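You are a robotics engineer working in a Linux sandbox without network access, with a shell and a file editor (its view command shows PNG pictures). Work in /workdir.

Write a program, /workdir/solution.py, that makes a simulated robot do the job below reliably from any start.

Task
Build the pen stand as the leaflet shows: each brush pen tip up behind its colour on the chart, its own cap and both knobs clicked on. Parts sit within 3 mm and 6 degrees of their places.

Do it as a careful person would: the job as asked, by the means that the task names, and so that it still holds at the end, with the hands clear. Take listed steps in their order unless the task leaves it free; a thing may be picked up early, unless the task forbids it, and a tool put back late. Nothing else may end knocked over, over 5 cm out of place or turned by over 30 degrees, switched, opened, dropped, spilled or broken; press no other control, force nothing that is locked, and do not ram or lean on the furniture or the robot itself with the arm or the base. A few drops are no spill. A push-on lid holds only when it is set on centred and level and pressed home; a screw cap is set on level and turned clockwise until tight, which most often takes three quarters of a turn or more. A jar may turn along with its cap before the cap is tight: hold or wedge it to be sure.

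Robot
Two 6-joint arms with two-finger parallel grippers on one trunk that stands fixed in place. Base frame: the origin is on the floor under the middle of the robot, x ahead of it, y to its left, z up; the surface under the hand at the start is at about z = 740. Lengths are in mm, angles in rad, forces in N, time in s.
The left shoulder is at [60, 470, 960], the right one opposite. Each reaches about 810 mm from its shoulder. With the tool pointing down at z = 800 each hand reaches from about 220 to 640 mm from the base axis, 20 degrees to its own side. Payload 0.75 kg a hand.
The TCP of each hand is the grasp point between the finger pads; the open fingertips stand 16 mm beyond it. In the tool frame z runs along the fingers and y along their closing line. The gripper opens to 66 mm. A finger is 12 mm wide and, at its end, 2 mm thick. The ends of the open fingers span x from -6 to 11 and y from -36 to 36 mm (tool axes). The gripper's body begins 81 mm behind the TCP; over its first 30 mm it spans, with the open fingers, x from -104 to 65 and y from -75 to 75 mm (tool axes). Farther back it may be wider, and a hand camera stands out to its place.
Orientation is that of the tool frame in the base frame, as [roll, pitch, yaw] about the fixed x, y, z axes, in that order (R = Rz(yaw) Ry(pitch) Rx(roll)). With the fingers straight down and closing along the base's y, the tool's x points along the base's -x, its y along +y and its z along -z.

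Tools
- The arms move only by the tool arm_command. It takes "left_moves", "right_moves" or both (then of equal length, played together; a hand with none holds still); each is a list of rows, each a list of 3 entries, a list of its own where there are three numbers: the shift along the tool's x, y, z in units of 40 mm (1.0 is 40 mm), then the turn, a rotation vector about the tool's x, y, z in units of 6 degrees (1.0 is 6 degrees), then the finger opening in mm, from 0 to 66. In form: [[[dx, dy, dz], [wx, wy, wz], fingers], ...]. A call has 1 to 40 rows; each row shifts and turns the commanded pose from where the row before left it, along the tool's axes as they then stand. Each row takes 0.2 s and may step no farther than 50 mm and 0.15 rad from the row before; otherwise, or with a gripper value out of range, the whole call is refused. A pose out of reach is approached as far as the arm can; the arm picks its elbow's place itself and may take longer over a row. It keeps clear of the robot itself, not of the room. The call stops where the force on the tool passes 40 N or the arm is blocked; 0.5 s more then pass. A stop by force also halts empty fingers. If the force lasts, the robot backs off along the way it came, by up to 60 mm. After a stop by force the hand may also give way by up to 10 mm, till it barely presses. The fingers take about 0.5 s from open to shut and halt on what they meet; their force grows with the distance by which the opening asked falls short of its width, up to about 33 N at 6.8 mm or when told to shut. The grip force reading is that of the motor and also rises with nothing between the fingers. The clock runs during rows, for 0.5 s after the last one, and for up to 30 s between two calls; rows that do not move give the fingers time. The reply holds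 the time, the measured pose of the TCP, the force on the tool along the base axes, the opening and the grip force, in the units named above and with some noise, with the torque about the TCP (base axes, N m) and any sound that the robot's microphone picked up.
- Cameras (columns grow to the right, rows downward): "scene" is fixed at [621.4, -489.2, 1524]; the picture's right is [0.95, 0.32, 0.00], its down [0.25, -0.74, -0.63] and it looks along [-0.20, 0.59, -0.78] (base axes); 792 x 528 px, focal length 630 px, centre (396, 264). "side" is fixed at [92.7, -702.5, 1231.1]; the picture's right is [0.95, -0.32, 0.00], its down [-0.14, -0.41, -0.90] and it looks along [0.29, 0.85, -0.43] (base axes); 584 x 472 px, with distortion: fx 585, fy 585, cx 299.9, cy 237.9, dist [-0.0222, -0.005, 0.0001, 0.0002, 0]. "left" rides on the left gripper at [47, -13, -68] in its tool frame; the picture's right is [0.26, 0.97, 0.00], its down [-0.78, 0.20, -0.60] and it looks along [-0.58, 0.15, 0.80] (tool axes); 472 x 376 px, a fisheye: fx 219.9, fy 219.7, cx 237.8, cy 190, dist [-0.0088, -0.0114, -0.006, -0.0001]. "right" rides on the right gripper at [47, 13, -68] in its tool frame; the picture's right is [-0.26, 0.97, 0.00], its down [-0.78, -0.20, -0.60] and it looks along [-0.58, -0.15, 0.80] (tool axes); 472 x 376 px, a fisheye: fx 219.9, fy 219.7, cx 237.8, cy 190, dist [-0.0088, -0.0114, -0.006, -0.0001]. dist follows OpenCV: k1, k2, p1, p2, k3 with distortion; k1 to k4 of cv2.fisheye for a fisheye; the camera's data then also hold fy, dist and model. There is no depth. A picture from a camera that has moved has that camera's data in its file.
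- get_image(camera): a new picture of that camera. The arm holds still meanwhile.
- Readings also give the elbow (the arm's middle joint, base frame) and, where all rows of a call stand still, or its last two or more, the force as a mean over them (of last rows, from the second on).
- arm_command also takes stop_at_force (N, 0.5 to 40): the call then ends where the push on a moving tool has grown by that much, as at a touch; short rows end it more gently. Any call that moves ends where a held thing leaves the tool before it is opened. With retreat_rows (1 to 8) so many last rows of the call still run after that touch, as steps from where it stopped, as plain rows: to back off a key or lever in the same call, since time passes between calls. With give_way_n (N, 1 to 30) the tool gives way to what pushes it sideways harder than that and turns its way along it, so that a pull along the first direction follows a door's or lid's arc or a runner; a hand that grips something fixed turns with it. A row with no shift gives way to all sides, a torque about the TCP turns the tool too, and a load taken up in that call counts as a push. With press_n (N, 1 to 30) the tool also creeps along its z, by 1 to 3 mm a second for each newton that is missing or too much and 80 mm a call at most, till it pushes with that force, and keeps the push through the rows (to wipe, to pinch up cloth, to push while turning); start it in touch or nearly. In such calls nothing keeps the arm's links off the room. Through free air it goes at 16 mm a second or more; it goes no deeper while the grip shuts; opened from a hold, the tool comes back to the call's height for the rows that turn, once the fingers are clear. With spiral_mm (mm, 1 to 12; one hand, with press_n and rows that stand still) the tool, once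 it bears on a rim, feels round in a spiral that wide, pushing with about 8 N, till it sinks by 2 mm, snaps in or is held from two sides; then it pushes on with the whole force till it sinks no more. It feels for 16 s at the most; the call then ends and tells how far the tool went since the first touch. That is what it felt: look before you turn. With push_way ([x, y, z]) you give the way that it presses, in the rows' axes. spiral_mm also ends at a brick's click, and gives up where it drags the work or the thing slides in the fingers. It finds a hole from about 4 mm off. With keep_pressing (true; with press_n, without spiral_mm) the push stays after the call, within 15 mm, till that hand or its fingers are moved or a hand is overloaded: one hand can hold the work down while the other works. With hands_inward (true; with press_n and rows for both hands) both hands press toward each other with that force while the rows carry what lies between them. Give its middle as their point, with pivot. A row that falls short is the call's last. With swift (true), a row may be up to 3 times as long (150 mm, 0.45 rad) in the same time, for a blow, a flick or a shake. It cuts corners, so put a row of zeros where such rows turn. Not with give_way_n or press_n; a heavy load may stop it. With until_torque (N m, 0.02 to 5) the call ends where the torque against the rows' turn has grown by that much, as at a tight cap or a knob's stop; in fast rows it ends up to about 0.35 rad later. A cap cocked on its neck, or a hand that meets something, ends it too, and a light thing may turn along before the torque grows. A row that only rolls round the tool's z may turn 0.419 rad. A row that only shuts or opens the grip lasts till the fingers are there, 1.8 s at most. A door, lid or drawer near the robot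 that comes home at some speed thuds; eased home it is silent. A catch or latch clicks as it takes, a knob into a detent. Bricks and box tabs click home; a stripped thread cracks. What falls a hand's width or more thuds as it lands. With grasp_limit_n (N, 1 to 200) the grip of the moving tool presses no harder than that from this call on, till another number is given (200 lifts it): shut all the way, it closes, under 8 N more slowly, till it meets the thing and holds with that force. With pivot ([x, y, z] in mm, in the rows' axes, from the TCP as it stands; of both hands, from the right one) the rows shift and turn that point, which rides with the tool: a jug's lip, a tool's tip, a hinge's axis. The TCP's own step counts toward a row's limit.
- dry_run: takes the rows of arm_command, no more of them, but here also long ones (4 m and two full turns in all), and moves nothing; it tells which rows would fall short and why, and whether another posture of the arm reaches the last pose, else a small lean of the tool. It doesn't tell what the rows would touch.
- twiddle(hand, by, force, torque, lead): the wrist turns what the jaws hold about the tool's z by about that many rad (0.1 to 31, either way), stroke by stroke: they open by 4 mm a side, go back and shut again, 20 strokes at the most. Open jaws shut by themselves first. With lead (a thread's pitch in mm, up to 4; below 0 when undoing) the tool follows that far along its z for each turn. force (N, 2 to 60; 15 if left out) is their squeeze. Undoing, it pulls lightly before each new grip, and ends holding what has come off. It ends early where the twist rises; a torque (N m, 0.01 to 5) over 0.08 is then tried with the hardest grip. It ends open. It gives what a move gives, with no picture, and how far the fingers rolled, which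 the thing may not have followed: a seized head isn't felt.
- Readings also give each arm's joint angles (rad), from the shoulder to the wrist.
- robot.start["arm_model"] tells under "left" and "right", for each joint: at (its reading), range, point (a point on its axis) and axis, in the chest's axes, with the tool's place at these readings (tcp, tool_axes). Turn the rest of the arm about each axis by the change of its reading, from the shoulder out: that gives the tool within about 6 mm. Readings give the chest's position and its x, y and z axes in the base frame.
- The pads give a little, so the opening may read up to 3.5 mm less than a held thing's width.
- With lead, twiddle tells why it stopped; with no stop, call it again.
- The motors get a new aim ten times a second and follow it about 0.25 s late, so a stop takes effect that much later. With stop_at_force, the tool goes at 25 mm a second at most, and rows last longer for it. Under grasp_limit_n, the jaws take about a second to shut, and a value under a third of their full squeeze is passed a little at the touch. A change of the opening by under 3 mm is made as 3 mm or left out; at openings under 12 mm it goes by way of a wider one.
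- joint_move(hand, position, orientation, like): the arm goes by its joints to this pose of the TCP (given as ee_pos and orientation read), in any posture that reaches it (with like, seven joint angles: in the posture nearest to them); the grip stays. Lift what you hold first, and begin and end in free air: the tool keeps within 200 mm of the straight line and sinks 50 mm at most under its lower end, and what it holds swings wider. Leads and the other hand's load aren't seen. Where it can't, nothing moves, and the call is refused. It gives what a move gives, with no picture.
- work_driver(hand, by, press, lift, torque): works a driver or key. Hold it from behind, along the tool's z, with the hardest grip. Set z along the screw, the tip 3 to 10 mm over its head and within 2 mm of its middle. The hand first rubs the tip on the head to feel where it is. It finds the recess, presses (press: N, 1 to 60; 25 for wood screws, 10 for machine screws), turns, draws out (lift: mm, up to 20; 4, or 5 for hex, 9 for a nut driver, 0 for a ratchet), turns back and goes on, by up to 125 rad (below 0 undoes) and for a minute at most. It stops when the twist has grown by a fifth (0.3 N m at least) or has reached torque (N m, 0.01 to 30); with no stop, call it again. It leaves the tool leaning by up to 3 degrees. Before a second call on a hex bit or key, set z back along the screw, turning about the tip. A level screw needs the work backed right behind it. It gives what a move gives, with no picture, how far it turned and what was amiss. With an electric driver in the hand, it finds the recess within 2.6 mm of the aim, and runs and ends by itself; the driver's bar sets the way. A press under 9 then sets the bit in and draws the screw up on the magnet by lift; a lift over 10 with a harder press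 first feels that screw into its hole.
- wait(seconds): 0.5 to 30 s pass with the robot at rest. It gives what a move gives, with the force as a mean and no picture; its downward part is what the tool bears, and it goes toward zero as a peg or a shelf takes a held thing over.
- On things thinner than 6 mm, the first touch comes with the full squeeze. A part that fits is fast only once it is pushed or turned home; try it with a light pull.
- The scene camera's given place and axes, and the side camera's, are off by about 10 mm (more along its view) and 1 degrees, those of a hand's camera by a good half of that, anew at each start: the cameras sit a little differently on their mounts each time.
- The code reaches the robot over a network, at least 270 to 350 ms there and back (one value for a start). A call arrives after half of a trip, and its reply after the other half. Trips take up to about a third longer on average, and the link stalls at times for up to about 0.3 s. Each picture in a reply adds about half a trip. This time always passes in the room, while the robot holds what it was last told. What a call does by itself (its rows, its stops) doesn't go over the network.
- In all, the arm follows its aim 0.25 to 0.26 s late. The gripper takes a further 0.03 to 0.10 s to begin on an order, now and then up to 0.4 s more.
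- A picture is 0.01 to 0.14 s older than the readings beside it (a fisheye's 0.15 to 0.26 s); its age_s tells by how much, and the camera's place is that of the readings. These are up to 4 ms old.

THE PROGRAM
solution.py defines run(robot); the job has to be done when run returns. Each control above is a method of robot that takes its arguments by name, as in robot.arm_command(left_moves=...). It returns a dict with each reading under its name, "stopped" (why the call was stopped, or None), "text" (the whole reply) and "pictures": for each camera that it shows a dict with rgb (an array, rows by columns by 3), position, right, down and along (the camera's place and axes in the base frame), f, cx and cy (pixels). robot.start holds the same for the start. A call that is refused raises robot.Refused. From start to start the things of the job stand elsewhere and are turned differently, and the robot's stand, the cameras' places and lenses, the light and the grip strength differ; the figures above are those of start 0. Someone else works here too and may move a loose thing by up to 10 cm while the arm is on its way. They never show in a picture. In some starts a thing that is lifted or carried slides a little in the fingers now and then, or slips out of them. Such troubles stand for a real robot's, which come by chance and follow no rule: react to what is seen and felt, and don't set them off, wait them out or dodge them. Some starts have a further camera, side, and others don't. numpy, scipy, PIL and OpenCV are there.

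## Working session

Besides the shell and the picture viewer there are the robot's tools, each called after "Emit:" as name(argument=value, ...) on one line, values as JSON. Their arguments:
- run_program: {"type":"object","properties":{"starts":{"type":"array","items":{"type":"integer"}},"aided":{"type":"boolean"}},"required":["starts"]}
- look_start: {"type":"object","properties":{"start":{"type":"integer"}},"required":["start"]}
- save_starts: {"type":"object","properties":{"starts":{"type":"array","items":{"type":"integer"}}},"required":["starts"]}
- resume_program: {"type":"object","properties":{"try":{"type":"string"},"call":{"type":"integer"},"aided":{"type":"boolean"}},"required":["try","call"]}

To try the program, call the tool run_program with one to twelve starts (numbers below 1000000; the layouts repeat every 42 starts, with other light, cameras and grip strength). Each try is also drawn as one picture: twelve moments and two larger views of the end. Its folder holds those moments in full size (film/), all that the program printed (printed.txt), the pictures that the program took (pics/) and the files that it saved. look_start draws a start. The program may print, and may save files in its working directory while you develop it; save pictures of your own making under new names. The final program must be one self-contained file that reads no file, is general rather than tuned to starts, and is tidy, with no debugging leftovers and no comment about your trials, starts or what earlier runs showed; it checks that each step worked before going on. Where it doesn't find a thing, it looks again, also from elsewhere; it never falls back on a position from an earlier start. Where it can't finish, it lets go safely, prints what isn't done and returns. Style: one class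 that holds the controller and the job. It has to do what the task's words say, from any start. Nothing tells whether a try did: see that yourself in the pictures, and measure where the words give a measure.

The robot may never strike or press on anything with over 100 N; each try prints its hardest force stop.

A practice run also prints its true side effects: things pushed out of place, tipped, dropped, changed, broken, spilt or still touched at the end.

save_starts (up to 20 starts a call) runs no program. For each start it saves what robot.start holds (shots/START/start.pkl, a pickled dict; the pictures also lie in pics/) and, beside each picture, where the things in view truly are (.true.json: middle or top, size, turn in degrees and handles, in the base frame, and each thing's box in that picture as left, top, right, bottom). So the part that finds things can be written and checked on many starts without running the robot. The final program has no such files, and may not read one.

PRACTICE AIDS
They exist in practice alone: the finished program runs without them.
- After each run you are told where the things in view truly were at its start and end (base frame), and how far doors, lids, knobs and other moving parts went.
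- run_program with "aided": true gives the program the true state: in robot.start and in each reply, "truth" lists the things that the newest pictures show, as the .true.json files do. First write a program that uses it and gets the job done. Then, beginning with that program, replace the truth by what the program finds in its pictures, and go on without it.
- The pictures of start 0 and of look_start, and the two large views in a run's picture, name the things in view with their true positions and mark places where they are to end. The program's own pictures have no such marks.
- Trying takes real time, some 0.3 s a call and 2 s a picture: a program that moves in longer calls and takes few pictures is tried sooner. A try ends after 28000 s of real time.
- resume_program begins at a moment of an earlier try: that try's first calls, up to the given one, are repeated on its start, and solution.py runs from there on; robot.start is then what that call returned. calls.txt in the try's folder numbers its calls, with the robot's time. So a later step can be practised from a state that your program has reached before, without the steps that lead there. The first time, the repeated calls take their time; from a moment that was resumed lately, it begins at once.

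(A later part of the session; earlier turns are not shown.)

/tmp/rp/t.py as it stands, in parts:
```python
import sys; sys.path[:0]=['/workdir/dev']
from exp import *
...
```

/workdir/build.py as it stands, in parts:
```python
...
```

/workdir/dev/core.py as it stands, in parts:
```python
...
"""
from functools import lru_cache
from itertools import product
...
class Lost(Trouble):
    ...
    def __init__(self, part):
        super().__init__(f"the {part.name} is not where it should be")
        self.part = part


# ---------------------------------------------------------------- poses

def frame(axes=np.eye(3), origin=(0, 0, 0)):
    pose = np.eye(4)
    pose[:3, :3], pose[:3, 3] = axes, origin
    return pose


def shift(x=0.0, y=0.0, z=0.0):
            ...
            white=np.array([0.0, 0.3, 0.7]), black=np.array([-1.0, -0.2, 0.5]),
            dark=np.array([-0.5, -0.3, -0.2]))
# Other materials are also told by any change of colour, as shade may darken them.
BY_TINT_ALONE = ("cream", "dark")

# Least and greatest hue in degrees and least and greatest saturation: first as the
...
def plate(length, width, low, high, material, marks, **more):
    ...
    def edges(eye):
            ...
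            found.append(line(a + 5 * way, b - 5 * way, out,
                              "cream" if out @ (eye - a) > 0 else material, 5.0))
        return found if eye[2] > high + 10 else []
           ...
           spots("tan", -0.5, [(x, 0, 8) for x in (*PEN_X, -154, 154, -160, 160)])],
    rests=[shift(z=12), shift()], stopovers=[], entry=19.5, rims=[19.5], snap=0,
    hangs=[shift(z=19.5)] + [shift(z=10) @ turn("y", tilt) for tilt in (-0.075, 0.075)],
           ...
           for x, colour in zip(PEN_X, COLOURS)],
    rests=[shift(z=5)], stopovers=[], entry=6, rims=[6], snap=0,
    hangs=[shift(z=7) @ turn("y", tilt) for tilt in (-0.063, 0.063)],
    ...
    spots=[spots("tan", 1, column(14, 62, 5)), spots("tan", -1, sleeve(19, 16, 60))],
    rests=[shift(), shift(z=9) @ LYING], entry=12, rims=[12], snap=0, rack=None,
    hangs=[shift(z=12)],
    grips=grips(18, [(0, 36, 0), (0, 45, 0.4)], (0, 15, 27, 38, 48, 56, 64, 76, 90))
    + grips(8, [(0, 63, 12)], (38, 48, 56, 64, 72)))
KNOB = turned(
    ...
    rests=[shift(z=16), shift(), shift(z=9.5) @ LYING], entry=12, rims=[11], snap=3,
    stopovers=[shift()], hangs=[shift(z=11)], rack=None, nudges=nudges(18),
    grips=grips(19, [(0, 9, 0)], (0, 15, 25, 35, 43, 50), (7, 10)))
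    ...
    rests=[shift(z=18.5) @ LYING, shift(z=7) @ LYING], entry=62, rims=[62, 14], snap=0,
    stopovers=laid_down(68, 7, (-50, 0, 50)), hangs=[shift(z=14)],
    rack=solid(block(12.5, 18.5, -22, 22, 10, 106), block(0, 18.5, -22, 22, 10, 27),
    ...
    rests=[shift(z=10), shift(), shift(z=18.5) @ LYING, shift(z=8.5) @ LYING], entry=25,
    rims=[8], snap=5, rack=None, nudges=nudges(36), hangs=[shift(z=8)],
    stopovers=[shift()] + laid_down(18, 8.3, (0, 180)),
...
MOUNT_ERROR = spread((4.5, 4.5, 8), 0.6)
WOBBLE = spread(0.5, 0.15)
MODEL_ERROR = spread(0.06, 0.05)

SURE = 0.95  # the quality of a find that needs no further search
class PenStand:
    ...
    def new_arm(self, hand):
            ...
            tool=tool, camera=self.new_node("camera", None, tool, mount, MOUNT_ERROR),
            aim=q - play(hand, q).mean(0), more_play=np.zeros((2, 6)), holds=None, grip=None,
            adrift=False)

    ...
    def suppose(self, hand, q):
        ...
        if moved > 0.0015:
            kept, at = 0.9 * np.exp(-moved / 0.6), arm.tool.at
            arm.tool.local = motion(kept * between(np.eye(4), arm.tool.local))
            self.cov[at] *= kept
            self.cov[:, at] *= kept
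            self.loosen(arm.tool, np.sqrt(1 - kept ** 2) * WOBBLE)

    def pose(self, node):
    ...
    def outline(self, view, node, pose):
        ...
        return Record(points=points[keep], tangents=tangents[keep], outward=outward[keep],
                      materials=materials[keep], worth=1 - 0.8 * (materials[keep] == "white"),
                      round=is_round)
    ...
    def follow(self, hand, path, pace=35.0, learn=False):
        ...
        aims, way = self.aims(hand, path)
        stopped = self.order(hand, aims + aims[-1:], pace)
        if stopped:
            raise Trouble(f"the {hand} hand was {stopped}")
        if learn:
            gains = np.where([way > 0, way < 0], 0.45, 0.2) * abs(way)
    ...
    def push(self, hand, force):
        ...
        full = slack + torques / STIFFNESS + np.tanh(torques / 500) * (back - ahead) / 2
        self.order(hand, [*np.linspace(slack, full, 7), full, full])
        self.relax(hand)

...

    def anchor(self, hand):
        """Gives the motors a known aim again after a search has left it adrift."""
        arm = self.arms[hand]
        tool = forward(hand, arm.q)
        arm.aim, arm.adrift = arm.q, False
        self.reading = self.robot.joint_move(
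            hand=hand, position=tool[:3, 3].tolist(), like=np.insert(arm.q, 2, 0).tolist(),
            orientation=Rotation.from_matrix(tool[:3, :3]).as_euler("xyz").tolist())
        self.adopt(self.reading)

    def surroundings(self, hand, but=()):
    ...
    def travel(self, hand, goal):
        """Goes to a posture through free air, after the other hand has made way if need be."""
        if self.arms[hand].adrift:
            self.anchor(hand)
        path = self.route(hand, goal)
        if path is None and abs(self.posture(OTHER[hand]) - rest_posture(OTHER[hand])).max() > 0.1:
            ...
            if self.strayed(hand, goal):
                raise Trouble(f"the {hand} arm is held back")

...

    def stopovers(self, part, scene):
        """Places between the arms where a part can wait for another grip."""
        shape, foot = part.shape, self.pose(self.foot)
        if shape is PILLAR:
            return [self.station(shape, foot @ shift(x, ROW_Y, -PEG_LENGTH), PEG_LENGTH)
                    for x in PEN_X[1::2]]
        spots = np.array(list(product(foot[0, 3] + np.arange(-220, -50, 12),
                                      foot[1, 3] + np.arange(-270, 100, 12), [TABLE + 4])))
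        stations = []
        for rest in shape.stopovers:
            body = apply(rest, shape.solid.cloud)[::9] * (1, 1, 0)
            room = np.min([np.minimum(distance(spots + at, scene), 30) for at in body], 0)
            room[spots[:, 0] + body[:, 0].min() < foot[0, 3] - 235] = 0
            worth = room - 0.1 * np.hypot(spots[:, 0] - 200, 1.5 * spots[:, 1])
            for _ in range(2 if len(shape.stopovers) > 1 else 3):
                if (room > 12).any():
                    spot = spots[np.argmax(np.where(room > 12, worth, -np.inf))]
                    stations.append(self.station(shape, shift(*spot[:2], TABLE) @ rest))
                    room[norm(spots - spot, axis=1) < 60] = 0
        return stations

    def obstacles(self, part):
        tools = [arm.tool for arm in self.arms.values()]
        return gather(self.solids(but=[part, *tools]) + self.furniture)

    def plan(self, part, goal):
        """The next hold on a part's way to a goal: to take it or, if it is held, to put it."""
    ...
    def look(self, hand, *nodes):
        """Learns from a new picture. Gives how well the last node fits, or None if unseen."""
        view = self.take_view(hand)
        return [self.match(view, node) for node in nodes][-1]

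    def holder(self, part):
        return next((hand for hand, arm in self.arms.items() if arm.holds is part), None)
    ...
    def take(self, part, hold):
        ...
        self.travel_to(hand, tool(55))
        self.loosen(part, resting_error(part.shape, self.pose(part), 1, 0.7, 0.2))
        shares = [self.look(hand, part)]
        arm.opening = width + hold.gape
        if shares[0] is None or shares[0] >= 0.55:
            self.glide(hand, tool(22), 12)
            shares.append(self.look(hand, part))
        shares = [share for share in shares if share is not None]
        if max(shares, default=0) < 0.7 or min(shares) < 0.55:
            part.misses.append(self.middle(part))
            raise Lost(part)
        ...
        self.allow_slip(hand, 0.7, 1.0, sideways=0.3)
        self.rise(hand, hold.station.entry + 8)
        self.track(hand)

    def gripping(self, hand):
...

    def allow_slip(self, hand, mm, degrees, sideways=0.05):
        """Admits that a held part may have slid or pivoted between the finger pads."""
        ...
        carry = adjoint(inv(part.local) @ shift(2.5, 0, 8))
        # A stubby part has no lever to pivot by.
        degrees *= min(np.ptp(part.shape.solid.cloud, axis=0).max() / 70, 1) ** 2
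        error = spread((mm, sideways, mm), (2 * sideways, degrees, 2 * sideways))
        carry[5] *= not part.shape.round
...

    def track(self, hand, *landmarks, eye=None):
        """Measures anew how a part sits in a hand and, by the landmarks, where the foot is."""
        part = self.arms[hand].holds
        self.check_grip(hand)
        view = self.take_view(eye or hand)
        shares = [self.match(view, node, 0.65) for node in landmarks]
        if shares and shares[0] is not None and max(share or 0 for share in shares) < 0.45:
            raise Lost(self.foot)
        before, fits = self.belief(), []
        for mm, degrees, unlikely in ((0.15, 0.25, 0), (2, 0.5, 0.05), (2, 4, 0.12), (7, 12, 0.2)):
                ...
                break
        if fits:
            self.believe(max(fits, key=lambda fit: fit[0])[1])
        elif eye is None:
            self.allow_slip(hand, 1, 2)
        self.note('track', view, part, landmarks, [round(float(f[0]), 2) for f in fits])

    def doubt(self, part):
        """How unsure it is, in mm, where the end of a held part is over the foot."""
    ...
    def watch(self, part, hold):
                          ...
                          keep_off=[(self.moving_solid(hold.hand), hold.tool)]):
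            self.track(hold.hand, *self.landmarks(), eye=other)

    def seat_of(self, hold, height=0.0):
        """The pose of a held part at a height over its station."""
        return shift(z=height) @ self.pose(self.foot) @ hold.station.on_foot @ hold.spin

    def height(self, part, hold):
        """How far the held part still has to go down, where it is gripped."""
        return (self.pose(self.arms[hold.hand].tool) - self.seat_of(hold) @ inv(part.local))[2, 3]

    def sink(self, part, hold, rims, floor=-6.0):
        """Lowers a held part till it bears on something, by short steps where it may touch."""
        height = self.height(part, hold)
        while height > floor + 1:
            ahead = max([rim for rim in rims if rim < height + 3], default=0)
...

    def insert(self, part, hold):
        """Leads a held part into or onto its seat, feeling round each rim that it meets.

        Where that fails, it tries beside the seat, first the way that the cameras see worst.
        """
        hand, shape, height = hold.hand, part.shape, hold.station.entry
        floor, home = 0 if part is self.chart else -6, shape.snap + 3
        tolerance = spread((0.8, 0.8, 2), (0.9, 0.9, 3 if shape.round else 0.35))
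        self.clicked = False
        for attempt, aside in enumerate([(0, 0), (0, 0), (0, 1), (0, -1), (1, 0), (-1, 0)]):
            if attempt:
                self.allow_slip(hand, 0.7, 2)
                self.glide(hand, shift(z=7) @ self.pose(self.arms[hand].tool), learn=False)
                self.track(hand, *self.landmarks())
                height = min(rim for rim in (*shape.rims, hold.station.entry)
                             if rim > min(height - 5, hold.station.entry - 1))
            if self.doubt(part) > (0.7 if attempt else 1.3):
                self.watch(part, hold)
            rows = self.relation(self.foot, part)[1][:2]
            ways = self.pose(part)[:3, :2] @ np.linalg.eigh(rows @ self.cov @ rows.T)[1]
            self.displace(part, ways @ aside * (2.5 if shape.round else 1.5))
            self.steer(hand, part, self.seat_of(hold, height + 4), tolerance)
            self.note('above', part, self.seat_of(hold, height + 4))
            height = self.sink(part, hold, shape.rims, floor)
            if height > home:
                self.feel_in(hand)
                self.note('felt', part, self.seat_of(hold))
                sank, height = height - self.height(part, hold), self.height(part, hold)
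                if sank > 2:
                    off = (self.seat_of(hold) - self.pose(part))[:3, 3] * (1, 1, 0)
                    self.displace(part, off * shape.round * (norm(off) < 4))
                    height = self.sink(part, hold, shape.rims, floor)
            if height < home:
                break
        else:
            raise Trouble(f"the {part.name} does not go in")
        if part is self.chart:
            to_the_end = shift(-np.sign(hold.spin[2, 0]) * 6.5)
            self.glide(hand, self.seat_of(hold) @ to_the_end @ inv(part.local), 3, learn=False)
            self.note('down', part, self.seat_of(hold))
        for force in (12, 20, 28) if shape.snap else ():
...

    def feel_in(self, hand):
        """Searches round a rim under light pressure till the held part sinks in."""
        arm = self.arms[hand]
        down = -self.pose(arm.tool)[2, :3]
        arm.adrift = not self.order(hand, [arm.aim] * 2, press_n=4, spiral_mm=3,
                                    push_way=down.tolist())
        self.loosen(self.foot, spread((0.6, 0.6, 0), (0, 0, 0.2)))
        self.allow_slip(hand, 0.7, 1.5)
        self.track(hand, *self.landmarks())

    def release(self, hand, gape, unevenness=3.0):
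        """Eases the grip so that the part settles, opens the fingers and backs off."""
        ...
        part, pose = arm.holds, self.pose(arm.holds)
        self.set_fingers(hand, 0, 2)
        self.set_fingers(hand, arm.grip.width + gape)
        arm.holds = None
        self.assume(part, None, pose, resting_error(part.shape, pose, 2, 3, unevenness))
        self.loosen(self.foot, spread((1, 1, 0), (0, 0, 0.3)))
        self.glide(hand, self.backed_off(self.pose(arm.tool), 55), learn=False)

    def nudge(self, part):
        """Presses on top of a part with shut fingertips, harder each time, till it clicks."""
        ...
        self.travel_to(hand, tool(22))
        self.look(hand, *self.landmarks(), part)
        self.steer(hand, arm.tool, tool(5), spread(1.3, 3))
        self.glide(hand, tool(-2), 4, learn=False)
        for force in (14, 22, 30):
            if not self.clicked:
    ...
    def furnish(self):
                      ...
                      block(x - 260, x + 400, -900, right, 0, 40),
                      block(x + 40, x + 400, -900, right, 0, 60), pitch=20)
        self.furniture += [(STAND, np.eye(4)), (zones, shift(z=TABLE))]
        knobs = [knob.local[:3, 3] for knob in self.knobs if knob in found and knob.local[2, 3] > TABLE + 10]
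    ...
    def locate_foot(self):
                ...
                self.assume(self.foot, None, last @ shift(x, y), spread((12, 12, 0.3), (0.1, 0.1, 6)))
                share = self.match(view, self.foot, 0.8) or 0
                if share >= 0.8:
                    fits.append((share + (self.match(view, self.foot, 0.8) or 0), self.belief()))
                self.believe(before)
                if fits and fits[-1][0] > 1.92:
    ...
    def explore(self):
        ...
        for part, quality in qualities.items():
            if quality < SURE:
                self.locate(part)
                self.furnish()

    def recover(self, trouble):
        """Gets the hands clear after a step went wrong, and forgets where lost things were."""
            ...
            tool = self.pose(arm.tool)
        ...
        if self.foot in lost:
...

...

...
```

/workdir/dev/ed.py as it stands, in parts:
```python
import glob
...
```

View /workdir/v/a.png

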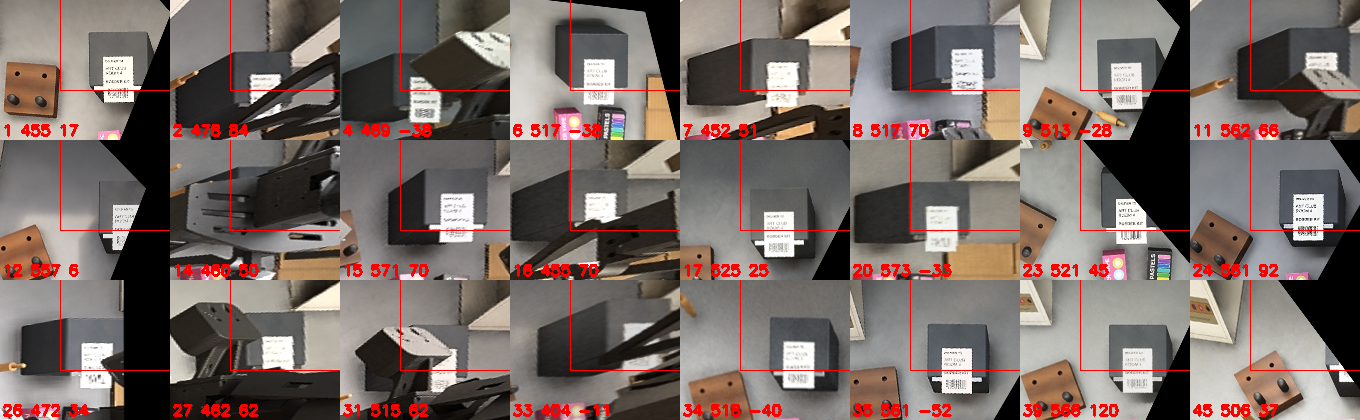

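```bash
cd /workdir; cp -r src dev/src_027; cat > /tmp/e1.py <<'E'
import sys; sys.path[:0]=['/workdir/dev']
from ed import *
sub('''        self.part = part

''','''        self.part = part


class Blocked(Trouble):
    """A hand has met something on its way."""

    def __init__(self, hand):
        super().__init__(f"the {hand} hand has met something")
        self.hand = hand

''')
sub('''            dark=np.array([-0.5, -0.3, -0.2]))
''','''            dark=np.array([-0.5, -0.3, -0.2]), facet=np.array([0.5, 0.4, 0.1]))
''')
sub('''BY_TINT_ALONE = ("cream", "dark")
''','''BY_TINT_ALONE = ("cream", "dark", "facet")
# Edges that are often faint: of white, and between two faces of one material.
FAINT = ("white", "facet")
''')
sub('''"cream" if out @ (eye - a) > 0 else material''','''"facet" if out @ (eye - a) > 0 else material''')
sub('''worth=1 - 0.8 * (materials[keep] == "white"),''','''worth=1 - 0.8 * np.isin(materials[keep], FAINT),''')
sub('''entry=19.5, rims=[19.5], snap=0,''','''entry=19.5, rims=[19.5], snap=0, pecks=1,''')
sub('''entry=6, rims=[6], snap=0,''','''entry=6, rims=[6], snap=0, pecks=1,''')
sub('''entry=12, rims=[12], snap=0, rack=None,
    hangs=[shift(z=12)],
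    grips=grips(18, [(0, 36, 0), (0, 45, 0.4)], (0, 15, 27, 38, 48, 56, 64, 76, 90))
''','''entry=12, rims=[12], snap=0, pecks=0,
    rack=None, hangs=[shift(z=12)],
    grips=grips(18, [(0, 23, 0), (0, 29, 0.5), (0, 36, 1.5), (0, 45, 3)],
                (0, 15, 27, 38, 48, 56, 64, 76, 90))
''')
sub('''stopovers=[shift()], hangs=[shift(z=11)],''','''pecks=2, stopovers=[shift()], hangs=[shift(z=11)],''')
sub('''    stopovers=laid_down(68, 7''','''    pecks=2, stopovers=laid_down(68, 7''')
sub('''rims=[8], snap=5, rack=None''','''rims=[8], snap=5, pecks=1, rack=None''')

sub('''        stopped = self.order(hand, aims + aims[-1:], pace)
        if stopped:
            raise Trouble(f"the {hand} hand was {stopped}")
''','''        if self.order(hand, aims + aims[-1:], pace):
            raise Blocked(hand)
''')
sub('''                raise Trouble(f"the {hand} arm is held back")''','''                self.anchor(hand)
                raise Blocked(hand)''')
sub('''        self.order(hand, [*np.linspace(slack, full, 7), full, full])
''','''        self.order(hand, [*np.linspace(slack, full, 7), full, full, *np.linspace(full, slack, 4)[:3]])
''')
method('anchor','''
    def anchor(self, hand):
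        """Gives the motors a known aim again: where the arm is."""
        arm = self.arms[hand]
        tool, arm.aim = forward(hand, arm.q), arm.q
        self.reading = self.robot.joint_move(
            hand=hand, position=tool[:3, 3].tolist(), like=np.insert(arm.q, 2, 0).tolist(),
            orientation=Rotation.from_matrix(tool[:3, :3]).as_euler("xyz").tolist())
        self.adopt(self.reading)
''')
sub('''        if self.arms[hand].adrift:
            self.anchor(hand)
''','')
sub(''', holds=None, grip=None,
            adrift=False)''',''', holds=None, grip=None)''')

method('look','''
    def refit(self, view, node, errors, enough):
        """Fits a node that may have moved since it was seen: by little, or else by more."""
        before, last = self.belief(), self.pose(node)
        for k, error in enumerate(errors):
            self.loosen(node, error)
            share = self.match(view, node, enough + 0.12 * k)
            if share is None or share >= enough + 0.12 * k:
                if norm((self.pose(node) - last)[:3, 3]) < 22:
                    return share
                share = 0
            self.believe(before)
        return min(share, enough - 0.01)

    def sight_landmarks(self, view, but=None):
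        """Fits the foot, and the deck that sways on it. Gives if they are where they should be."""
        shares = [self.refit(view, self.foot, (np.zeros(6), spread((3, 3, 0), (0, 0, 1))), 0.65)]
        if self.deck.parent is self.foot and self.deck is not but:
            sways = (spread((0.3, 0.5, 0), (0.3, 0, 0.15)), spread((2, 3, 0.3), (3, 0, 1)))
            shares.append(self.refit(view, self.deck, sways, 0.65))
        self.note('marks', shares)
        return shares[0] is None or max(share or 0 for share in shares) > 0.45
''')
sub('''        self.loosen(part, resting_error(part.shape, self.pose(part), 1, 0.7, 0.2))
        shares = [self.look(hand, part)]
        arm.opening = width + hold.gape
        if shares[0] is None or shares[0] >= 0.55:
            self.glide(hand, tool(22), 12)
            shares.append(self.look(hand, part))
        shares = [share for share in shares if share is not None]
        if max(shares, default=0) < 0.7 or min(shares) < 0.55:
''','''        # The chart shows edge-on to the hand that takes it.
        least = 0.45 if part is self.chart else 0.55
        errors = [resting_error(part.shape, self.pose(part), mm, degrees, 0.2)
                  for mm, degrees in ((1, 0.7), (7, 3))]
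        shares = [self.refit(self.take_view(hand), part, errors, least)]
        arm.opening = width + hold.gape
        if shares[0] is None or shares[0] >= least:
            self.glide(hand, tool(22), 12)
            shares.append(self.match(self.take_view(hand), part, least))
        shares = [share for share in shares if share is not None]
        self.note('look', part, shares)
        if max(shares, default=0) < least + 0.15 or min(shares) < least:
''')
sub('''    def allow_slip(self, hand, mm, degrees, sideways=0.05):''','''    def allow_slip(self, hand, mm, degrees, sideways=0.05, forced=False):''')
sub('''        # A stubby part has no lever to pivot by.
        degrees *= min(np.ptp(part.shape.solid.cloud, axis=0).max() / 70, 1) ** 2
''','''        if not forced:  # a stubby part has no lever to pivot by
            degrees *= min(np.ptp(part.shape.solid.cloud, axis=0).max() / 70, 1) ** 2
''')
sub('''    def track(self, hand, *landmarks, eye=None):
        """Measures anew how a part sits in a hand and, by the landmarks, where the foot is."""
''','''    def track(self, hand, eye=None, landmarks=True):
        """Measures anew how a part sits in a hand. Gives if the foot is where it should be."""
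''')
sub('''        shares = [self.match(view, node, 0.65) for node in landmarks]
        if shares and shares[0] is not None and max(share or 0 for share in shares) < 0.45:
            raise Lost(self.foot)
''','''        sighted = not landmarks or self.sight_landmarks(view)
''')
sub('''        self.note('track', view, part, landmarks, [round(float(f[0]), 2) for f in fits])
''','''        self.note('track', view, part, self.landmarks(), [round(float(f[0]), 2) for f in fits])
        return sighted
''')
sub('''        self.rise(hand, hold.station.entry + 8)
        self.track(hand)
''','''        self.rise(hand, hold.station.entry + 8)
        self.track(hand, landmarks=False)
''')
sub('''self.track(hold.hand, *self.landmarks(), eye=other)''','''self.track(hold.hand, other)''')
method('seat_of','''
    def seat_of(self, hold, height=0.0):
        """The pose of a held part at a height over its station, leaning as the deck does."""
        seat = hold.station.on_foot @ shift(z=height) if hold.station.entry else (
            shift(z=height) @ hold.station.on_foot)
        if self.deck.parent is self.foot and abs(seat[1, 3] - ROW_Y) < 1:
            x = seat[0, 3]
            sway = np.clip(apply(self.deck.local, (x * self.deck.local[0, 0], 0, 8)) - (x, ROW_Y, 0), -1, 1)
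            lean = motion((0, 0, 0, -sway[1] / 50, sway[0] / 50, 0))
            seat = shift(x, ROW_Y) @ lean @ shift(-x, -ROW_Y) @ seat
        return self.pose(self.foot) @ seat @ hold.spin
''')
method('put','''
    def put(self, part, hold, fussy=True):
        """Sets a held part into a station and lets go of it."""
        hand, entry = hold.hand, hold.station.entry
        self.loosen(self.foot, spread((0.4, 0.4, 0), (0, 0, 0.1)))
        self.travel_to(hand, self.seat_of(hold, entry + 25) @ inv(part.local))
        if not self.track(hand) and entry:
            raise Lost(self.foot)
        if fussy and abs(between(hold.grip.pose, inv(part.local)) / spread(4, 6)).max() > 1:
            raise Trouble(f"the {part.name} slid in the fingers")
        self.glide(hand, self.seat_of(hold, entry + 10) @ inv(part.local))
        self.track(hand)
        if entry:
            self.insert(part, hold)
            self.release(hand, hold.gape)
        else:
            self.sink(part, hold, ())
            self.release(hand, hold.gape)
            rest = self.seat_of(hold)
            rest[:2, 3] = part.local[:2, 3]
            self.assume(part, None, rest, resting_error(part.shape, rest, 2, 3))
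''')
method('insert','''
    def insert(self, part, hold):
        """Leads a held part into or onto its seat: a pen through the deck, then into the foot."""
        hand, self.clicked = hold.hand, False
        if part in self.pens:
            self.enter(part, hold, hold.station.entry, HOLE_DEPTH + 7, HOLE_DEPTH + 16)
            self.track(hand)
            self.enter(part, hold, HOLE_DEPTH, -6, 3)
        else:
            self.enter(part, hold, hold.station.entry, 0 if part is self.chart else -6, part.shape.snap + 3)
        if part is self.chart:
            to_the_end = shift(-np.sign(hold.spin[2, 0]) * 6.5)
            self.glide(hand, self.seat_of(hold) @ to_the_end @ inv(part.local), 3, learn=False)
            self.note('down', part, self.seat_of(hold))
        for force in (12, 18, 24) if part.shape.snap else ():
            if not self.clicked:
                self.push(hand, force)
                self.note('down', part, self.seat_of(hold))
        if self.height(part, hold) > part.shape.snap + 6:
            raise Trouble(f"the {part.name} came up again")
        self.relax(hand)

    def enter(self, part, hold, rim, floor, home):
        """Lowers a held part from above a rim toward a floor, till it is below a height, home.

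        Where it bears on something, it is pressed lightly, lined up anew, or feels round.
        Later tries go beside the seat, first the way that the cameras see worst.
        """
        hand, shape, top = hold.hand, part.shape, rim
        tolerance = spread((0.8, 0.8, 2), (0.9, 0.9, 3 if shape.round else 0.35))
        for attempt, aside in enumerate([(0, 0)] * 3 + [(0, 1), (0, -1), (1, 0), (-1, 0), (0, 0)]):
            if attempt:
                self.allow_slip(hand, 0.7, 2)
                self.glide(hand, shift(z=7) @ self.pose(self.arms[hand].tool), learn=False)
                self.track(hand)
            if self.doubt(part) > (0.7 if attempt else 1.3):
                self.watch(part, hold)
            rows = self.relation(self.foot, part)[1][:2]
            ways = self.pose(part)[:3, :2] @ np.linalg.eigh(rows @ self.cov @ rows.T)[1]
            aside = ways @ aside * (2.2 if shape.round else 1.5)
            self.displace(part, aside)
            self.steer(hand, part, self.seat_of(hold, rim + 4), tolerance)
            self.note('above', part, self.seat_of(hold, rim + 4))
            height = self.sink(part, hold, shape.rims, floor)
            if height > home:
                # A part that is long below the fingers would pivot in them as it feels round.
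                if attempt >= shape.pecks and top < DECK_Z:
                    self.feel_in(hand)
                    self.note('felt', part, self.seat_of(hold))
                else:
                    self.push(hand, 5)
                    self.note('pushed', part, self.seat_of(hold))
                sank, height = height - self.height(part, hold), self.height(part, hold)
                if sank > 2:
                    off = (self.seat_of(hold) - self.pose(part))[:3, 3] * (1, 1, 0)
                    self.displace(part, off * shape.round * (norm(off) < 4))
                    height = self.sink(part, hold, shape.rims, floor)
            if height < home:
                return
            self.displace(part, -aside)
            rim = min(level for level in (*shape.rims, top) if level > min(height - 5, top - 1))
        raise Trouble(f"the {part.name} does not go in")
''')
method('feel_in','''
    def feel_in(self, hand):
        """Searches round a rim under light pressure till the held part sinks in."""
        arm = self.arms[hand]
        down = -self.pose(arm.tool)[2, :3]
        if not self.order(hand, [arm.aim] * 2, press_n=4, spiral_mm=3, push_way=down.tolist()):
            self.anchor(hand)
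        self.loosen(self.foot, spread((0.6, 0.6, 0), (0, 0, 0.2)))
        self.allow_slip(hand, 0.7, 2, forced=True)
        self.track(hand)
''')
sub('''        self.set_fingers(hand, 0, 2)
        self.set_fingers(hand, arm.grip.width + gape)
''','''        self.set_fingers(hand, 0, 2)
        self.set_fingers(hand, arm.grip.width + gape, 2)
''')
sub('''        self.glide(hand, self.backed_off(self.pose(arm.tool), 55), learn=False)
''','''        self.glide(hand, self.backed_off(self.pose(arm.tool), 55), learn=False)
        self.set_fingers(hand, arm.opening)
''')
sub('''        self.look(hand, *self.landmarks(), part)
''','''        view = self.take_view(hand)
        self.sight_landmarks(view)
        self.match(view, part)
''')
sub('''        for force in (14, 22, 30):''','''        for force in (14, 20, 26):''')
sub('''            for landmark in set(self.landmarks()) - {part}:
                self.match(views[-1], landmark, 0.65)
''','''            self.sight_landmarks(views[-1], but=part)
''')
sub('''            if clearance(self.moving_solid(hand), tool, self.surroundings(hand)) < 15:
''','''            if (clearance(self.moving_solid(hand), tool, self.surroundings(hand)) < 15
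                    or isinstance(trouble, Blocked) and trouble.hand == hand):
''')
sub('''                share = self.match(view, self.foot, 0.8) or 0
                if share >= 0.8:
                    fits.append((share + (self.match(view, self.foot, 0.8) or 0), self.belief()))
''','''                share = self.match(view, self.foot, 0.7) or 0
                if share >= 0.7:
                    fits.append((share + (self.match(view, self.foot, 0.7) or 0), self.belief()))
''')
sub('''            if fits:
                self.believe(max(fits, key=lambda fit: fit[0])[1])
                break
        self.adopt(self.reading)
        if not fits:
            raise Trouble("the foot is not to be seen")
''','''            if max((fit[0] for fit in fits), default=0) > 1.7:
                break
        if fits:
            self.believe(max(fits, key=lambda fit: fit[0])[1])
        self.adopt(self.reading)
        if not fits:
            raise Trouble("the foot is not to be seen")
''')
sub('''                      block(x + 40, x + 400, -900, right, 0, 60), pitch=20)''','''                      block(x + 40, x + 400, -900, right, 0, 60),
                      block(x + 10, x + 400, -900, np.clip(right, y - 438, y - 400), 0, 95), pitch=20)''')
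E
python3 /tmp/e1.py; python3 build.py; cat dev/plantest.py; grep -n "def test\|def main" dev/dbg.py; cat /tmp/rp/t.py
```

```text
2066 lines
import sys; sys.path[:0]=['/workdir/dev']
from tap import *
from multiprocessing import Pool
class R: pass
def scene(s,seed=0):
    r=R(); r.start=util.load(s); ps=PenStand(r); T=util.truth(s); rng=np.random.default_rng(s+seed)
    def get(n): return [t for t in T if t['name']==n]
    def up(t,h): return shift(*t['centre'])@turn('z',radians(t['yaw']))@shift(z=h)
    ps.foot.local=up(T[0],12); ps.deck.local=up(get('pen deck')[0],-4); ps.chart.local=up(get('colour chart')[0],-20)
    for p,t in zip(ps.pillars,sorted(get('pillar'),key=lambda t:-t['centre'][1])): p.local=up(t,-35.75) if t['tilt']<45 else up(t,0)@LYING@shift(z=-35)
    for p,t in zip(ps.knobs,get('pillar knob')): p.local=up(t,-9)
    for p,c in zip(ps.pens,COLOURS):
        t=get(c+' brush pen')[0]; p.local=shift(*t['centre'][:2],758.5)@turn('z',radians(t['yaw']+90))@LYING@shift(z=-68.5)
    a,b=get('red brush pen cap')[0],get('orange brush pen cap')[0]; c0=np.array(a['centre'][:2],float); way=np.array([0,1.])
    if a['tilt']<45 and b['tilt']<45: way=unit(c0-b['centre'][:2])
    elif a['tilt']>45: c0=np.array(b['centre'][:2])+120*way
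    sites=[shift(*c0+40*k*way,TABLE)@turn('z',-np.arctan2(*way)) for k in (0,-3,2,-4,-1,1,-2)]
    for p,site in zip(ps.caps,sites): p.local=site@shift(z=10)
    ps.furnish(); pegs=gather([(PEG,x) for x in sites])
    for k in rng.permutation(7)[:2]:
        p=ps.caps[k]; oth=gather(ps.solids([p]))
        while 1:
            low=rng.random()<.3; p.local=sites[k]@turn('z',rng.uniform(0,6.28))@shift(rng.uniform(-12,12),rng.uniform(14,40 if low else 18),8.7 if low else 18.7)@LYING@shift(z=-18)
            cl=apply(p.local,np.vstack([ring(8.3,z) for z in range(0,37,4)]))
            if distance(cl,pegs).min()>0 and distance(cl,oth).min()>0 and (low or abs((inv(sites[k])@p.local@shift(z=18))[0,3])<17): break
    return ps
def one(s):
    ps=scene(s); t0=time.time(); out=[]
    for step in ps.steps():
      out.append('|')
      for p,place in step:
        d='~' if p not in ps.pens and abs(p.local[2,2])<.5 else ''
        try:
            for _ in range(4):
                goal=ps.station(p.shape,ps.foot.local@place,p.shape.entry,spins=CHART_ENTRIES if p is ps.chart else None)
                h=ps.plan(p,goal); arm=ps.arms[h.hand]; arm.holds=p; arm.grip=h.grip; p.parent=arm.tool; p.local=inv(h.grip.pose)
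                g=ps.plan(p,goal); arm.holds=None; p.parent=None; p.local=g.station.pose@g.spin
                lean=np.degrees(np.arccos(-h.grip.pose[2,2])); c=h.cost+g.cost+h.grip.cost
                d+=f"{h.hand[0].upper()}{lean:.0f}"+('s' if h.grip.slack else '')+(f":{c:.0f}" if c>12 else '')+('' if g.station is goal else '>')
                if g.station is goal: break
            else: d+='XXX'
        except Trouble: d+='XXX'
        for arm in ps.arms.values(): arm.holds=None
        out.append(d); p.parent=ps.foot; p.local=place
    return f"{s} x{ps.foot.local[0,3]:.0f} {time.time()-t0:.0f}s "+' '.join(out)
if __name__=='__main__':
    with Pool(2) as P:
        for s in P.imap(one,[int(a) for a in sys.argv[1:]]): print(s,flush=True)
import sys; sys.path[:0]=['/workdir/dev']
from exp import *
D=load(sys.argv[1]); r=Replay(D)
main(r,upto=99)
```

```bash
cd /workdir; for r in 028_start19 029_start19; do echo == $r; head -c 1500 runs/$r/printed.txt; ls runs/$r; cat runs/$r/solution.py 2>/dev/null | head -20; done; dev/n.sh 027_start19 290 330 150 | tail -16; python3 dev/calls.py 027_start19 312-321 | cut -c1-200
```

```text
== 028_start19
start [565, 100, 752] t0 | [577, -29, 787] t2 | [570, 230, 787] t0
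  w 17.4 3.7 None
eased [565, 100, 752] t0 | [577, -29, 787] t4 | [570, 230, 787] t0
eased+2 [565, 100, 752] t0 | [577, -29, 788] t4 | [570, 230, 787] t0
  w 34.4 0.0 None
open [565, 100, 752] t0 | [576, -30, 787] t0 | [570, 230, 787] t0
open+2 [565, 100, 752] t0 | [576, -30, 787] t0 | [570, 230, 787] t0
calls.txt
film
film.png
pics
printed.txt
solution.py
import sys; sys.path[:0]=['/workdir/dev']
from probe import *
def run(robot):
    T(robot,'start'); still(robot,'right',0,grasp_limit_n=2); T(robot,'eased'); robot.wait(seconds=2); T(robot,'eased+2')
    still(robot,'right',34,grasp_limit_n=200); T(robot,'open'); robot.wait(seconds=2); T(robot,'open+2')
== 029_start19
t0 [566, 101, 752] t0 | [590, -11, 787] t0 | [633, 222, 764] t98
t1 [568, 101, 752] t0 | [592, -10, 787] t0 | [635, 221, 764] t98
t2 [571, 96, 752] t0 | [596, -17, 794] t2 | [640, 216, 764] t98
t3 [574, 99, 752] t0 | [598, 4, 784] t66 | [641, 215, 764] t99
calls.txt
film
film.png
pics
printed.txt
solution.py
import sys; sys.path[:0]=['/workdir/dev']
from probe import *
def run(robot):
    for k in range(4): T(robot,'t%d'%k); robot.get_image(camera='right'); robot.wait(seconds=0.5)
[301]  track r 0.64 [] [-11.8 -4.7 6.5 -0.6 9.7 0.0] doubt 4.50 w 16.60 true [580, -23, 800] t12 est [568.6 -24.5 798.9]
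[303]  track l 0.64 [0.62, 0.86] [-15.2 -4.7 8.7 -0.5 21.8 -0.1] doubt 2.55 w 16.60 true [580, -23, 801] t12 est [572.3 -24.1 800.7]
[308]   above [-0.2 -0.6 -0.7 0.1 -0.1 0.0] F [0.3 0.6 0.6]
[309]   down [-0.5 -0.6 13.3 -0.4 -0.0 0.2] F [-4.6 -5.8 6.4]
[310]   down [-0.2 1.2 13.9 -1.0 -0.3 0.5] F [-7.2 -8.1 12.0]
[311]    TEXT ['the right tool went since the first touch: [-0.5, -2.6, 0.5]']
[312]  track r 0.64 [] [-15.0 -2.2 8.6 -0.5 21.8 -0.1] doubt 3.76 w 16.60 true [576, -28, 803] t2 est [568.3 -27.2 802.8]
[312]   felt [-0.6 0.2 14.7 1.9 -0.4 -3.2] F [-0.1 0.3 6.9]
[312] TROUBLE the pillar does not go in
[317]  track r 0.64 [] [-15.0 -2.2 8.6 -0.5 21.8 -0.1] doubt 4.06 w 16.60 true [602, -59, 791] t91 est [591.7 -56.3 789.0]
[319]  track r 0.69 [] [-15.0 -2.2 8.6 -0.5 21.8 -0.1] doubt 4.08 w 16.60 true [602, -59, 778] t91 est [591.2 -56.6 775.4]
[320]   down [2.8 -2.2 0.0 0.0 -0.3 -0.1] F [-3.0 -2.8 4.6]
[321]   down [4.0 -1.7 0.4 0.5 -0.7 -0.2] F [-2.3 -2.9 8.2]
[324] plan pillar take  right grip 64.00 [-2.5 0.0 49.0] lean 30.53 q [32.0 65.0 42.0 21.0 48.0 109.0] gape 16 cost 2.21
[326]  look r pillar 0.17 true [741, -49, 749] t90 est [599.0 -53.8 772.9]
[326] TROUBLE the pillar is not where it should be
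313 r 7 sum [ 68.7  -0.9 -19.4] open 0.0 {} t 672.8 pos [568.5, -27.2, 854.2] F [3.8, 4.2, -3.9] w 16.6 26.3 
314 l 16 sum [ 154.7   -0.7 -185.5] open 66.0 {} t 677.0 pos [343.6, 319.4, 995.8] F [4.3, -0.9, 0.1] w 65.9 0.1 
315 r 0 sum 0 open [] {'hand': 'right', 'position': [568.4146503047829, -27.13227534974351, 855.1870908769774], 'like': [0.9437421939712279, 1.0035875925400286, 0.0, 1.086763345466837, -1.554473138401
316 r 21 sum [49.4 47.  59.5] open 0.0 {} t 683.2 pos [592.5, -54.9, 802.2] F [-0.4, 0.8, 1.4] w 16.6 26.7 
318 r 2 sum [-1.1  4.8 10.1] open 0.0 {} t 685.3 pos [592.3, -55.0, 789.0] F [-3.5, -3.2, 1.1] w 16.6 26.9 
320 r 3 sum [1.2 1.6 8.3] open 0.0 {} t 687.6 pos [598.5, -52.7, 786.5] F [-3.0, -2.8, 4.6] w 16.6 27.4 
321 r 2 sum [2.3 4.4 2.9] open 0.0 {} t 689.0 pos [599.4, -52.3, 786.6] F [-2.3, -2.9, 8.2] w 16.6 27.1 
```

```bash
cd /workdir; cat > /tmp/e2.py <<'E'
import sys; sys.path[:0]=['/workdir/dev']
from ed import *
sub('''        seat = hold.station.on_foot @ shift(z=height) if hold.station.entry else (
            shift(z=height) @ hold.station.on_foot)
''','''        seat = shift(z=height) @ hold.station.on_foot
''')
sub('''WOBBLE = spread(0.5, 0.15)
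''','''WOBBLE = spread(0.5, 0.15)
SWAY = spread((0.6, 0.9, 0.2), (0.6, 0.1, 0.25))  # of the deck on its pillars
''')
sub('''            kept, at = 0.9 * np.exp(-moved / 0.6), arm.tool.at
            arm.tool.local = motion(kept * between(np.eye(4), arm.tool.local))
            self.cov[at] *= kept
            self.cov[:, at] *= kept
            self.loosen(arm.tool, np.sqrt(1 - kept ** 2) * WOBBLE)
''','''            self.fade(arm.tool, np.eye(4), 0.9 * np.exp(-moved / 0.6), WOBBLE)

    def fade(self, node, usual, kept, error):
        """Keeps a share of how far a node is off its usual pose, and allows for new errors."""
        node.local = usual @ motion(kept * between(usual, node.local))
        self.cov[node.at] *= kept
        self.cov[:, node.at] *= kept
        self.loosen(node, np.sqrt(1 - kept ** 2) * error)
''')
sub('''            sways = (spread((0.3, 0.5, 0), (0.3, 0, 0.15)), spread((2, 3, 0.3), (3, 0, 1)))
            shares.append(self.refit(view, self.deck, sways, 0.65))
''','''            usual = shift(0, ROW_Y, DECK_Z) @ turn("z", np.pi * (self.deck.local[0, 0] < 0))
            self.fade(self.deck, usual, 0.85, SWAY)
            shares.append(self.refit(view, self.deck, (np.zeros(6), 3.5 * SWAY), 0.65))
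''')
method('stopovers','''
    def stopovers(self, part, scene):
        """Places between the arms where a part can wait for another grip."""
        if part in self.pillars:
            return [self.station(PILLAR, self.pose(self.foot) @ shift(x, ROW_Y, -PEG_LENGTH), PEG_LENGTH)
                    for x in PEN_X[1::2]]
        return self.free_places(part.shape, part.shape.stopovers, scene)

    def free_places(self, shape, rests, scene):
        """Stations on the bare table before the foot, for each of these ways to rest there."""
        x, y = self.foot.local[:2, 3]
        spots = np.array(list(product(x + np.arange(-220, -50, 12), y + np.arange(-270, 100, 12),
                                      [TABLE + 4])))
        stations = []
        for rest in rests:
            body = apply(rest, shape.solid.cloud)[::9] * (1, 1, 0)
            room = np.min([np.minimum(distance(spots + at, scene), 30) for at in body], 0)
            room[spots[:, 0] + body[:, 0].min() < x - 235] = 0
            worth = room - 0.1 * np.hypot(spots[:, 0] - 200, 1.5 * spots[:, 1])
            for _ in range(2 if len(rests) > 1 else 3):
                if (room > 12).any():
                    spot = spots[np.argmax(np.where(room > 12, worth, -np.inf))]
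                    stations.append(self.station(shape, shift(*spot[:2], TABLE) @ rest))
                    room[norm(spots - spot, axis=1) < 60] = 0
        return stations
''')
sub('''        shape, foot = part.shape, self.pose(self.foot)
''','',) if 0 else None
method('put_aside','''
    def put_aside(self, part):
        """Frees the hand that holds a part: puts that on the table, or where it came from."""
        scene, hand = self.obstacles(part), self.holder(part)
        tool = frame(self.pose(self.arms[hand].tool)[:3, :3])
        lowest = apply(tool, self.moving_solid(hand).cloud)[:, 2].min()
        as_it_is = shift(z=1 - lowest) @ tool @ part.local
        for station in (*self.stopovers(part, scene), self.station(part.shape, part.source),
                        *self.free_places(part.shape, [as_it_is], scene)):
            if self.holder(part):
                _, holds = self.best_leg([station], self.as_held(hand), scene)
                try:
                    if holds:
                        self.put(part, holds[0], fussy=False)
                except (Trouble, self.robot.Refused) as trouble:
                    self.recover(trouble)
        if self.holder(part):
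            raise Trouble(f"there is no place to put the {part.name} down")
''')
sub('''            if quality < SURE:
                self.locate(part)
                self.furnish()
''','''            if quality < SURE:
                with suppress(Trouble):  # it is searched for again when its turn comes
                    self.locate(part)
                self.furnish()
''')
sub('''from functools import''','''from contextlib import suppress
from functools import''')
sub('''sorted(pair, key=lambda part: -part.local[1, 3])''','''sorted(pair, key=lambda part: 0 if part.local is None else -part.local[1, 3])''')
E
python3 /tmp/e2.py; python3 - <<'E'
s=open('/workdir/dev/exp.py').read()
s=s.replace("""        if tag in('above','down','felt','in'):""","""        if tag=='marks': s.marks=a[0]; return
        if tag=='look':
            s.picture(s.last,a[:1]); return s.log(' look',s.last.hand[0],a[0].name,*[float(x) for x in a[1]],s.truth(a[0]))
        if tag in('above','down','felt','in','pushed'):""")
s=s.replace("""*[f'{r or 0:.2f}' for n,r in s.shown if n is not part],fits""","""*[f'{n.name[0]}{r or 0:.2f}' for n,r in s.shown if n is not part],fits""")
a=s.index("    def look(s,hand"); b=s.index("    def force(s,h)"); s=s[:a]+s[b:]
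open('/workdir/dev/exp.py','w').write(s)
E
python3 build.py; cat > dev/stress.py <<'E'
from exp import *
def stress(ps):
    start=int(os.getcwd().split('start')[-1]); rng=np.random.default_rng(start); variant='ABC'[start%3]
    for st in ps.todo[:2]: ps.carry_out([st])
    part,place=ps.todo[1]; k=0; n0=ps.n()
    for rnd in range(5):
        station=ps.station(PILLAR,ps.pose(part),12); grips=[g for g in PILLAR.grips if g.width==18 and abs(g.pose[2,3]-(41 if rnd%2==0 else 28))<6]
        _,holds=ps.best_leg([station],product(HANDS,grips),ps.obstacles(part)); h=holds[0]; hand=h.hand; arm=ps.arms[hand]
        arm.opening=34; ps.travel_to(hand,ps.backed_off(h.tool,40)); v=ps.take_view(hand); ps.sight_landmarks(v); ps.match(v,part)
        tool=ps.pose(part)@h.on_part
        for c in range(14):
            k+=1; ps.steer(hand,arm.tool,tool,spread(2,2)) if c==0 else ps.glide(hand,tool,6,learn=False)
            ps.set_fingers(hand,0); w=arm.width
            if abs(w-16.6)<1.5:
                ps.glide(hand,shift(*rng.normal(0,1.2,2),-4)@tool@motion([0,0,0,*rng.normal(0,.015,3)]),6,learn=False); ps.relax(hand)
                if variant!='C': ps.set_fingers(hand,0,2)
                ps.set_fingers(hand,34,2 if variant=='B' else 200)
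                if variant=='B': ps.set_fingers(hand,34)
            if abs(w-16.6)>=1.5 or c==13 or 'thud' in str(ps.reading.get('heard')):
                T=ps.robot.get_image(camera='scene')['truth']; P=[t for t in T if t['name']=='pillar']
                bad=any(t['tilt']>3 or abs(t['centre'][2]-787)>1.5 for t in P) or abs(w-16.6)>=1.5
                if bad: print(variant,'BAD cycle',k,'call',ps.n(),w,[(t['centre'],t['tilt']) for t in P]); ps.set_fingers(hand,40); ps.rise(hand,60); return
        ps.rise(hand,50)
    print(variant,'ok',k)
E
cat > solution.py <<'E'
import sys; sys.path[:0]=['/workdir/dev']
from stress import *
def run(robot): main(robot,upto=0,hook=stress)
E
python3 dev/plantest.py 9 3 13 24 35 0 2>&1 | cut -c1-220
```

```text
2082 lines
9 x513 98s | L48:19 ~R48 | R27 | R43 R0 | L8 | L68 L60 L68 L60 L68 R90 L90>R68 | L27 R38 R27 ~R48 R27 R15 ~R56
3 x506 101s | R15>L27 R15 | R36 | R0>L15 R25 | L16:31 | L78 L60 R68 L78 L78 L90 L68 | R15 R27 R27 R38 R38 ~R76 ~R56>L15
13 x514 74s | L38 R56:18 | L18 | R25>L0 R25 | L0 | L78 L53 L78 L53 L53 L78 L78 | ~L90 L27 L15 ~R64:12 L15 L27 L27
24 x561 58s | L38 R27 | L27 | R15>L15 R25 | L0 | L78 L78 L78 L60 L60 L78 L78 | L27 L48 L27 R56 L27 ~R64 ~R56
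35 x561 65s | R56 R15 | R36 | R50 R15 | L16:13 | L78 L60 R78 L78 L90>R90 R78 R90 | R48 R38 R38 ~R64 R27 R27 ~R56
0 x468 94s | R27>L15 R15 | L18 | R15>L0 R15 | L0 | L78 L53 L68 L53 L68 L60 L60 | L15 L27 ~L76 L27 ~R56 L27 R27
```

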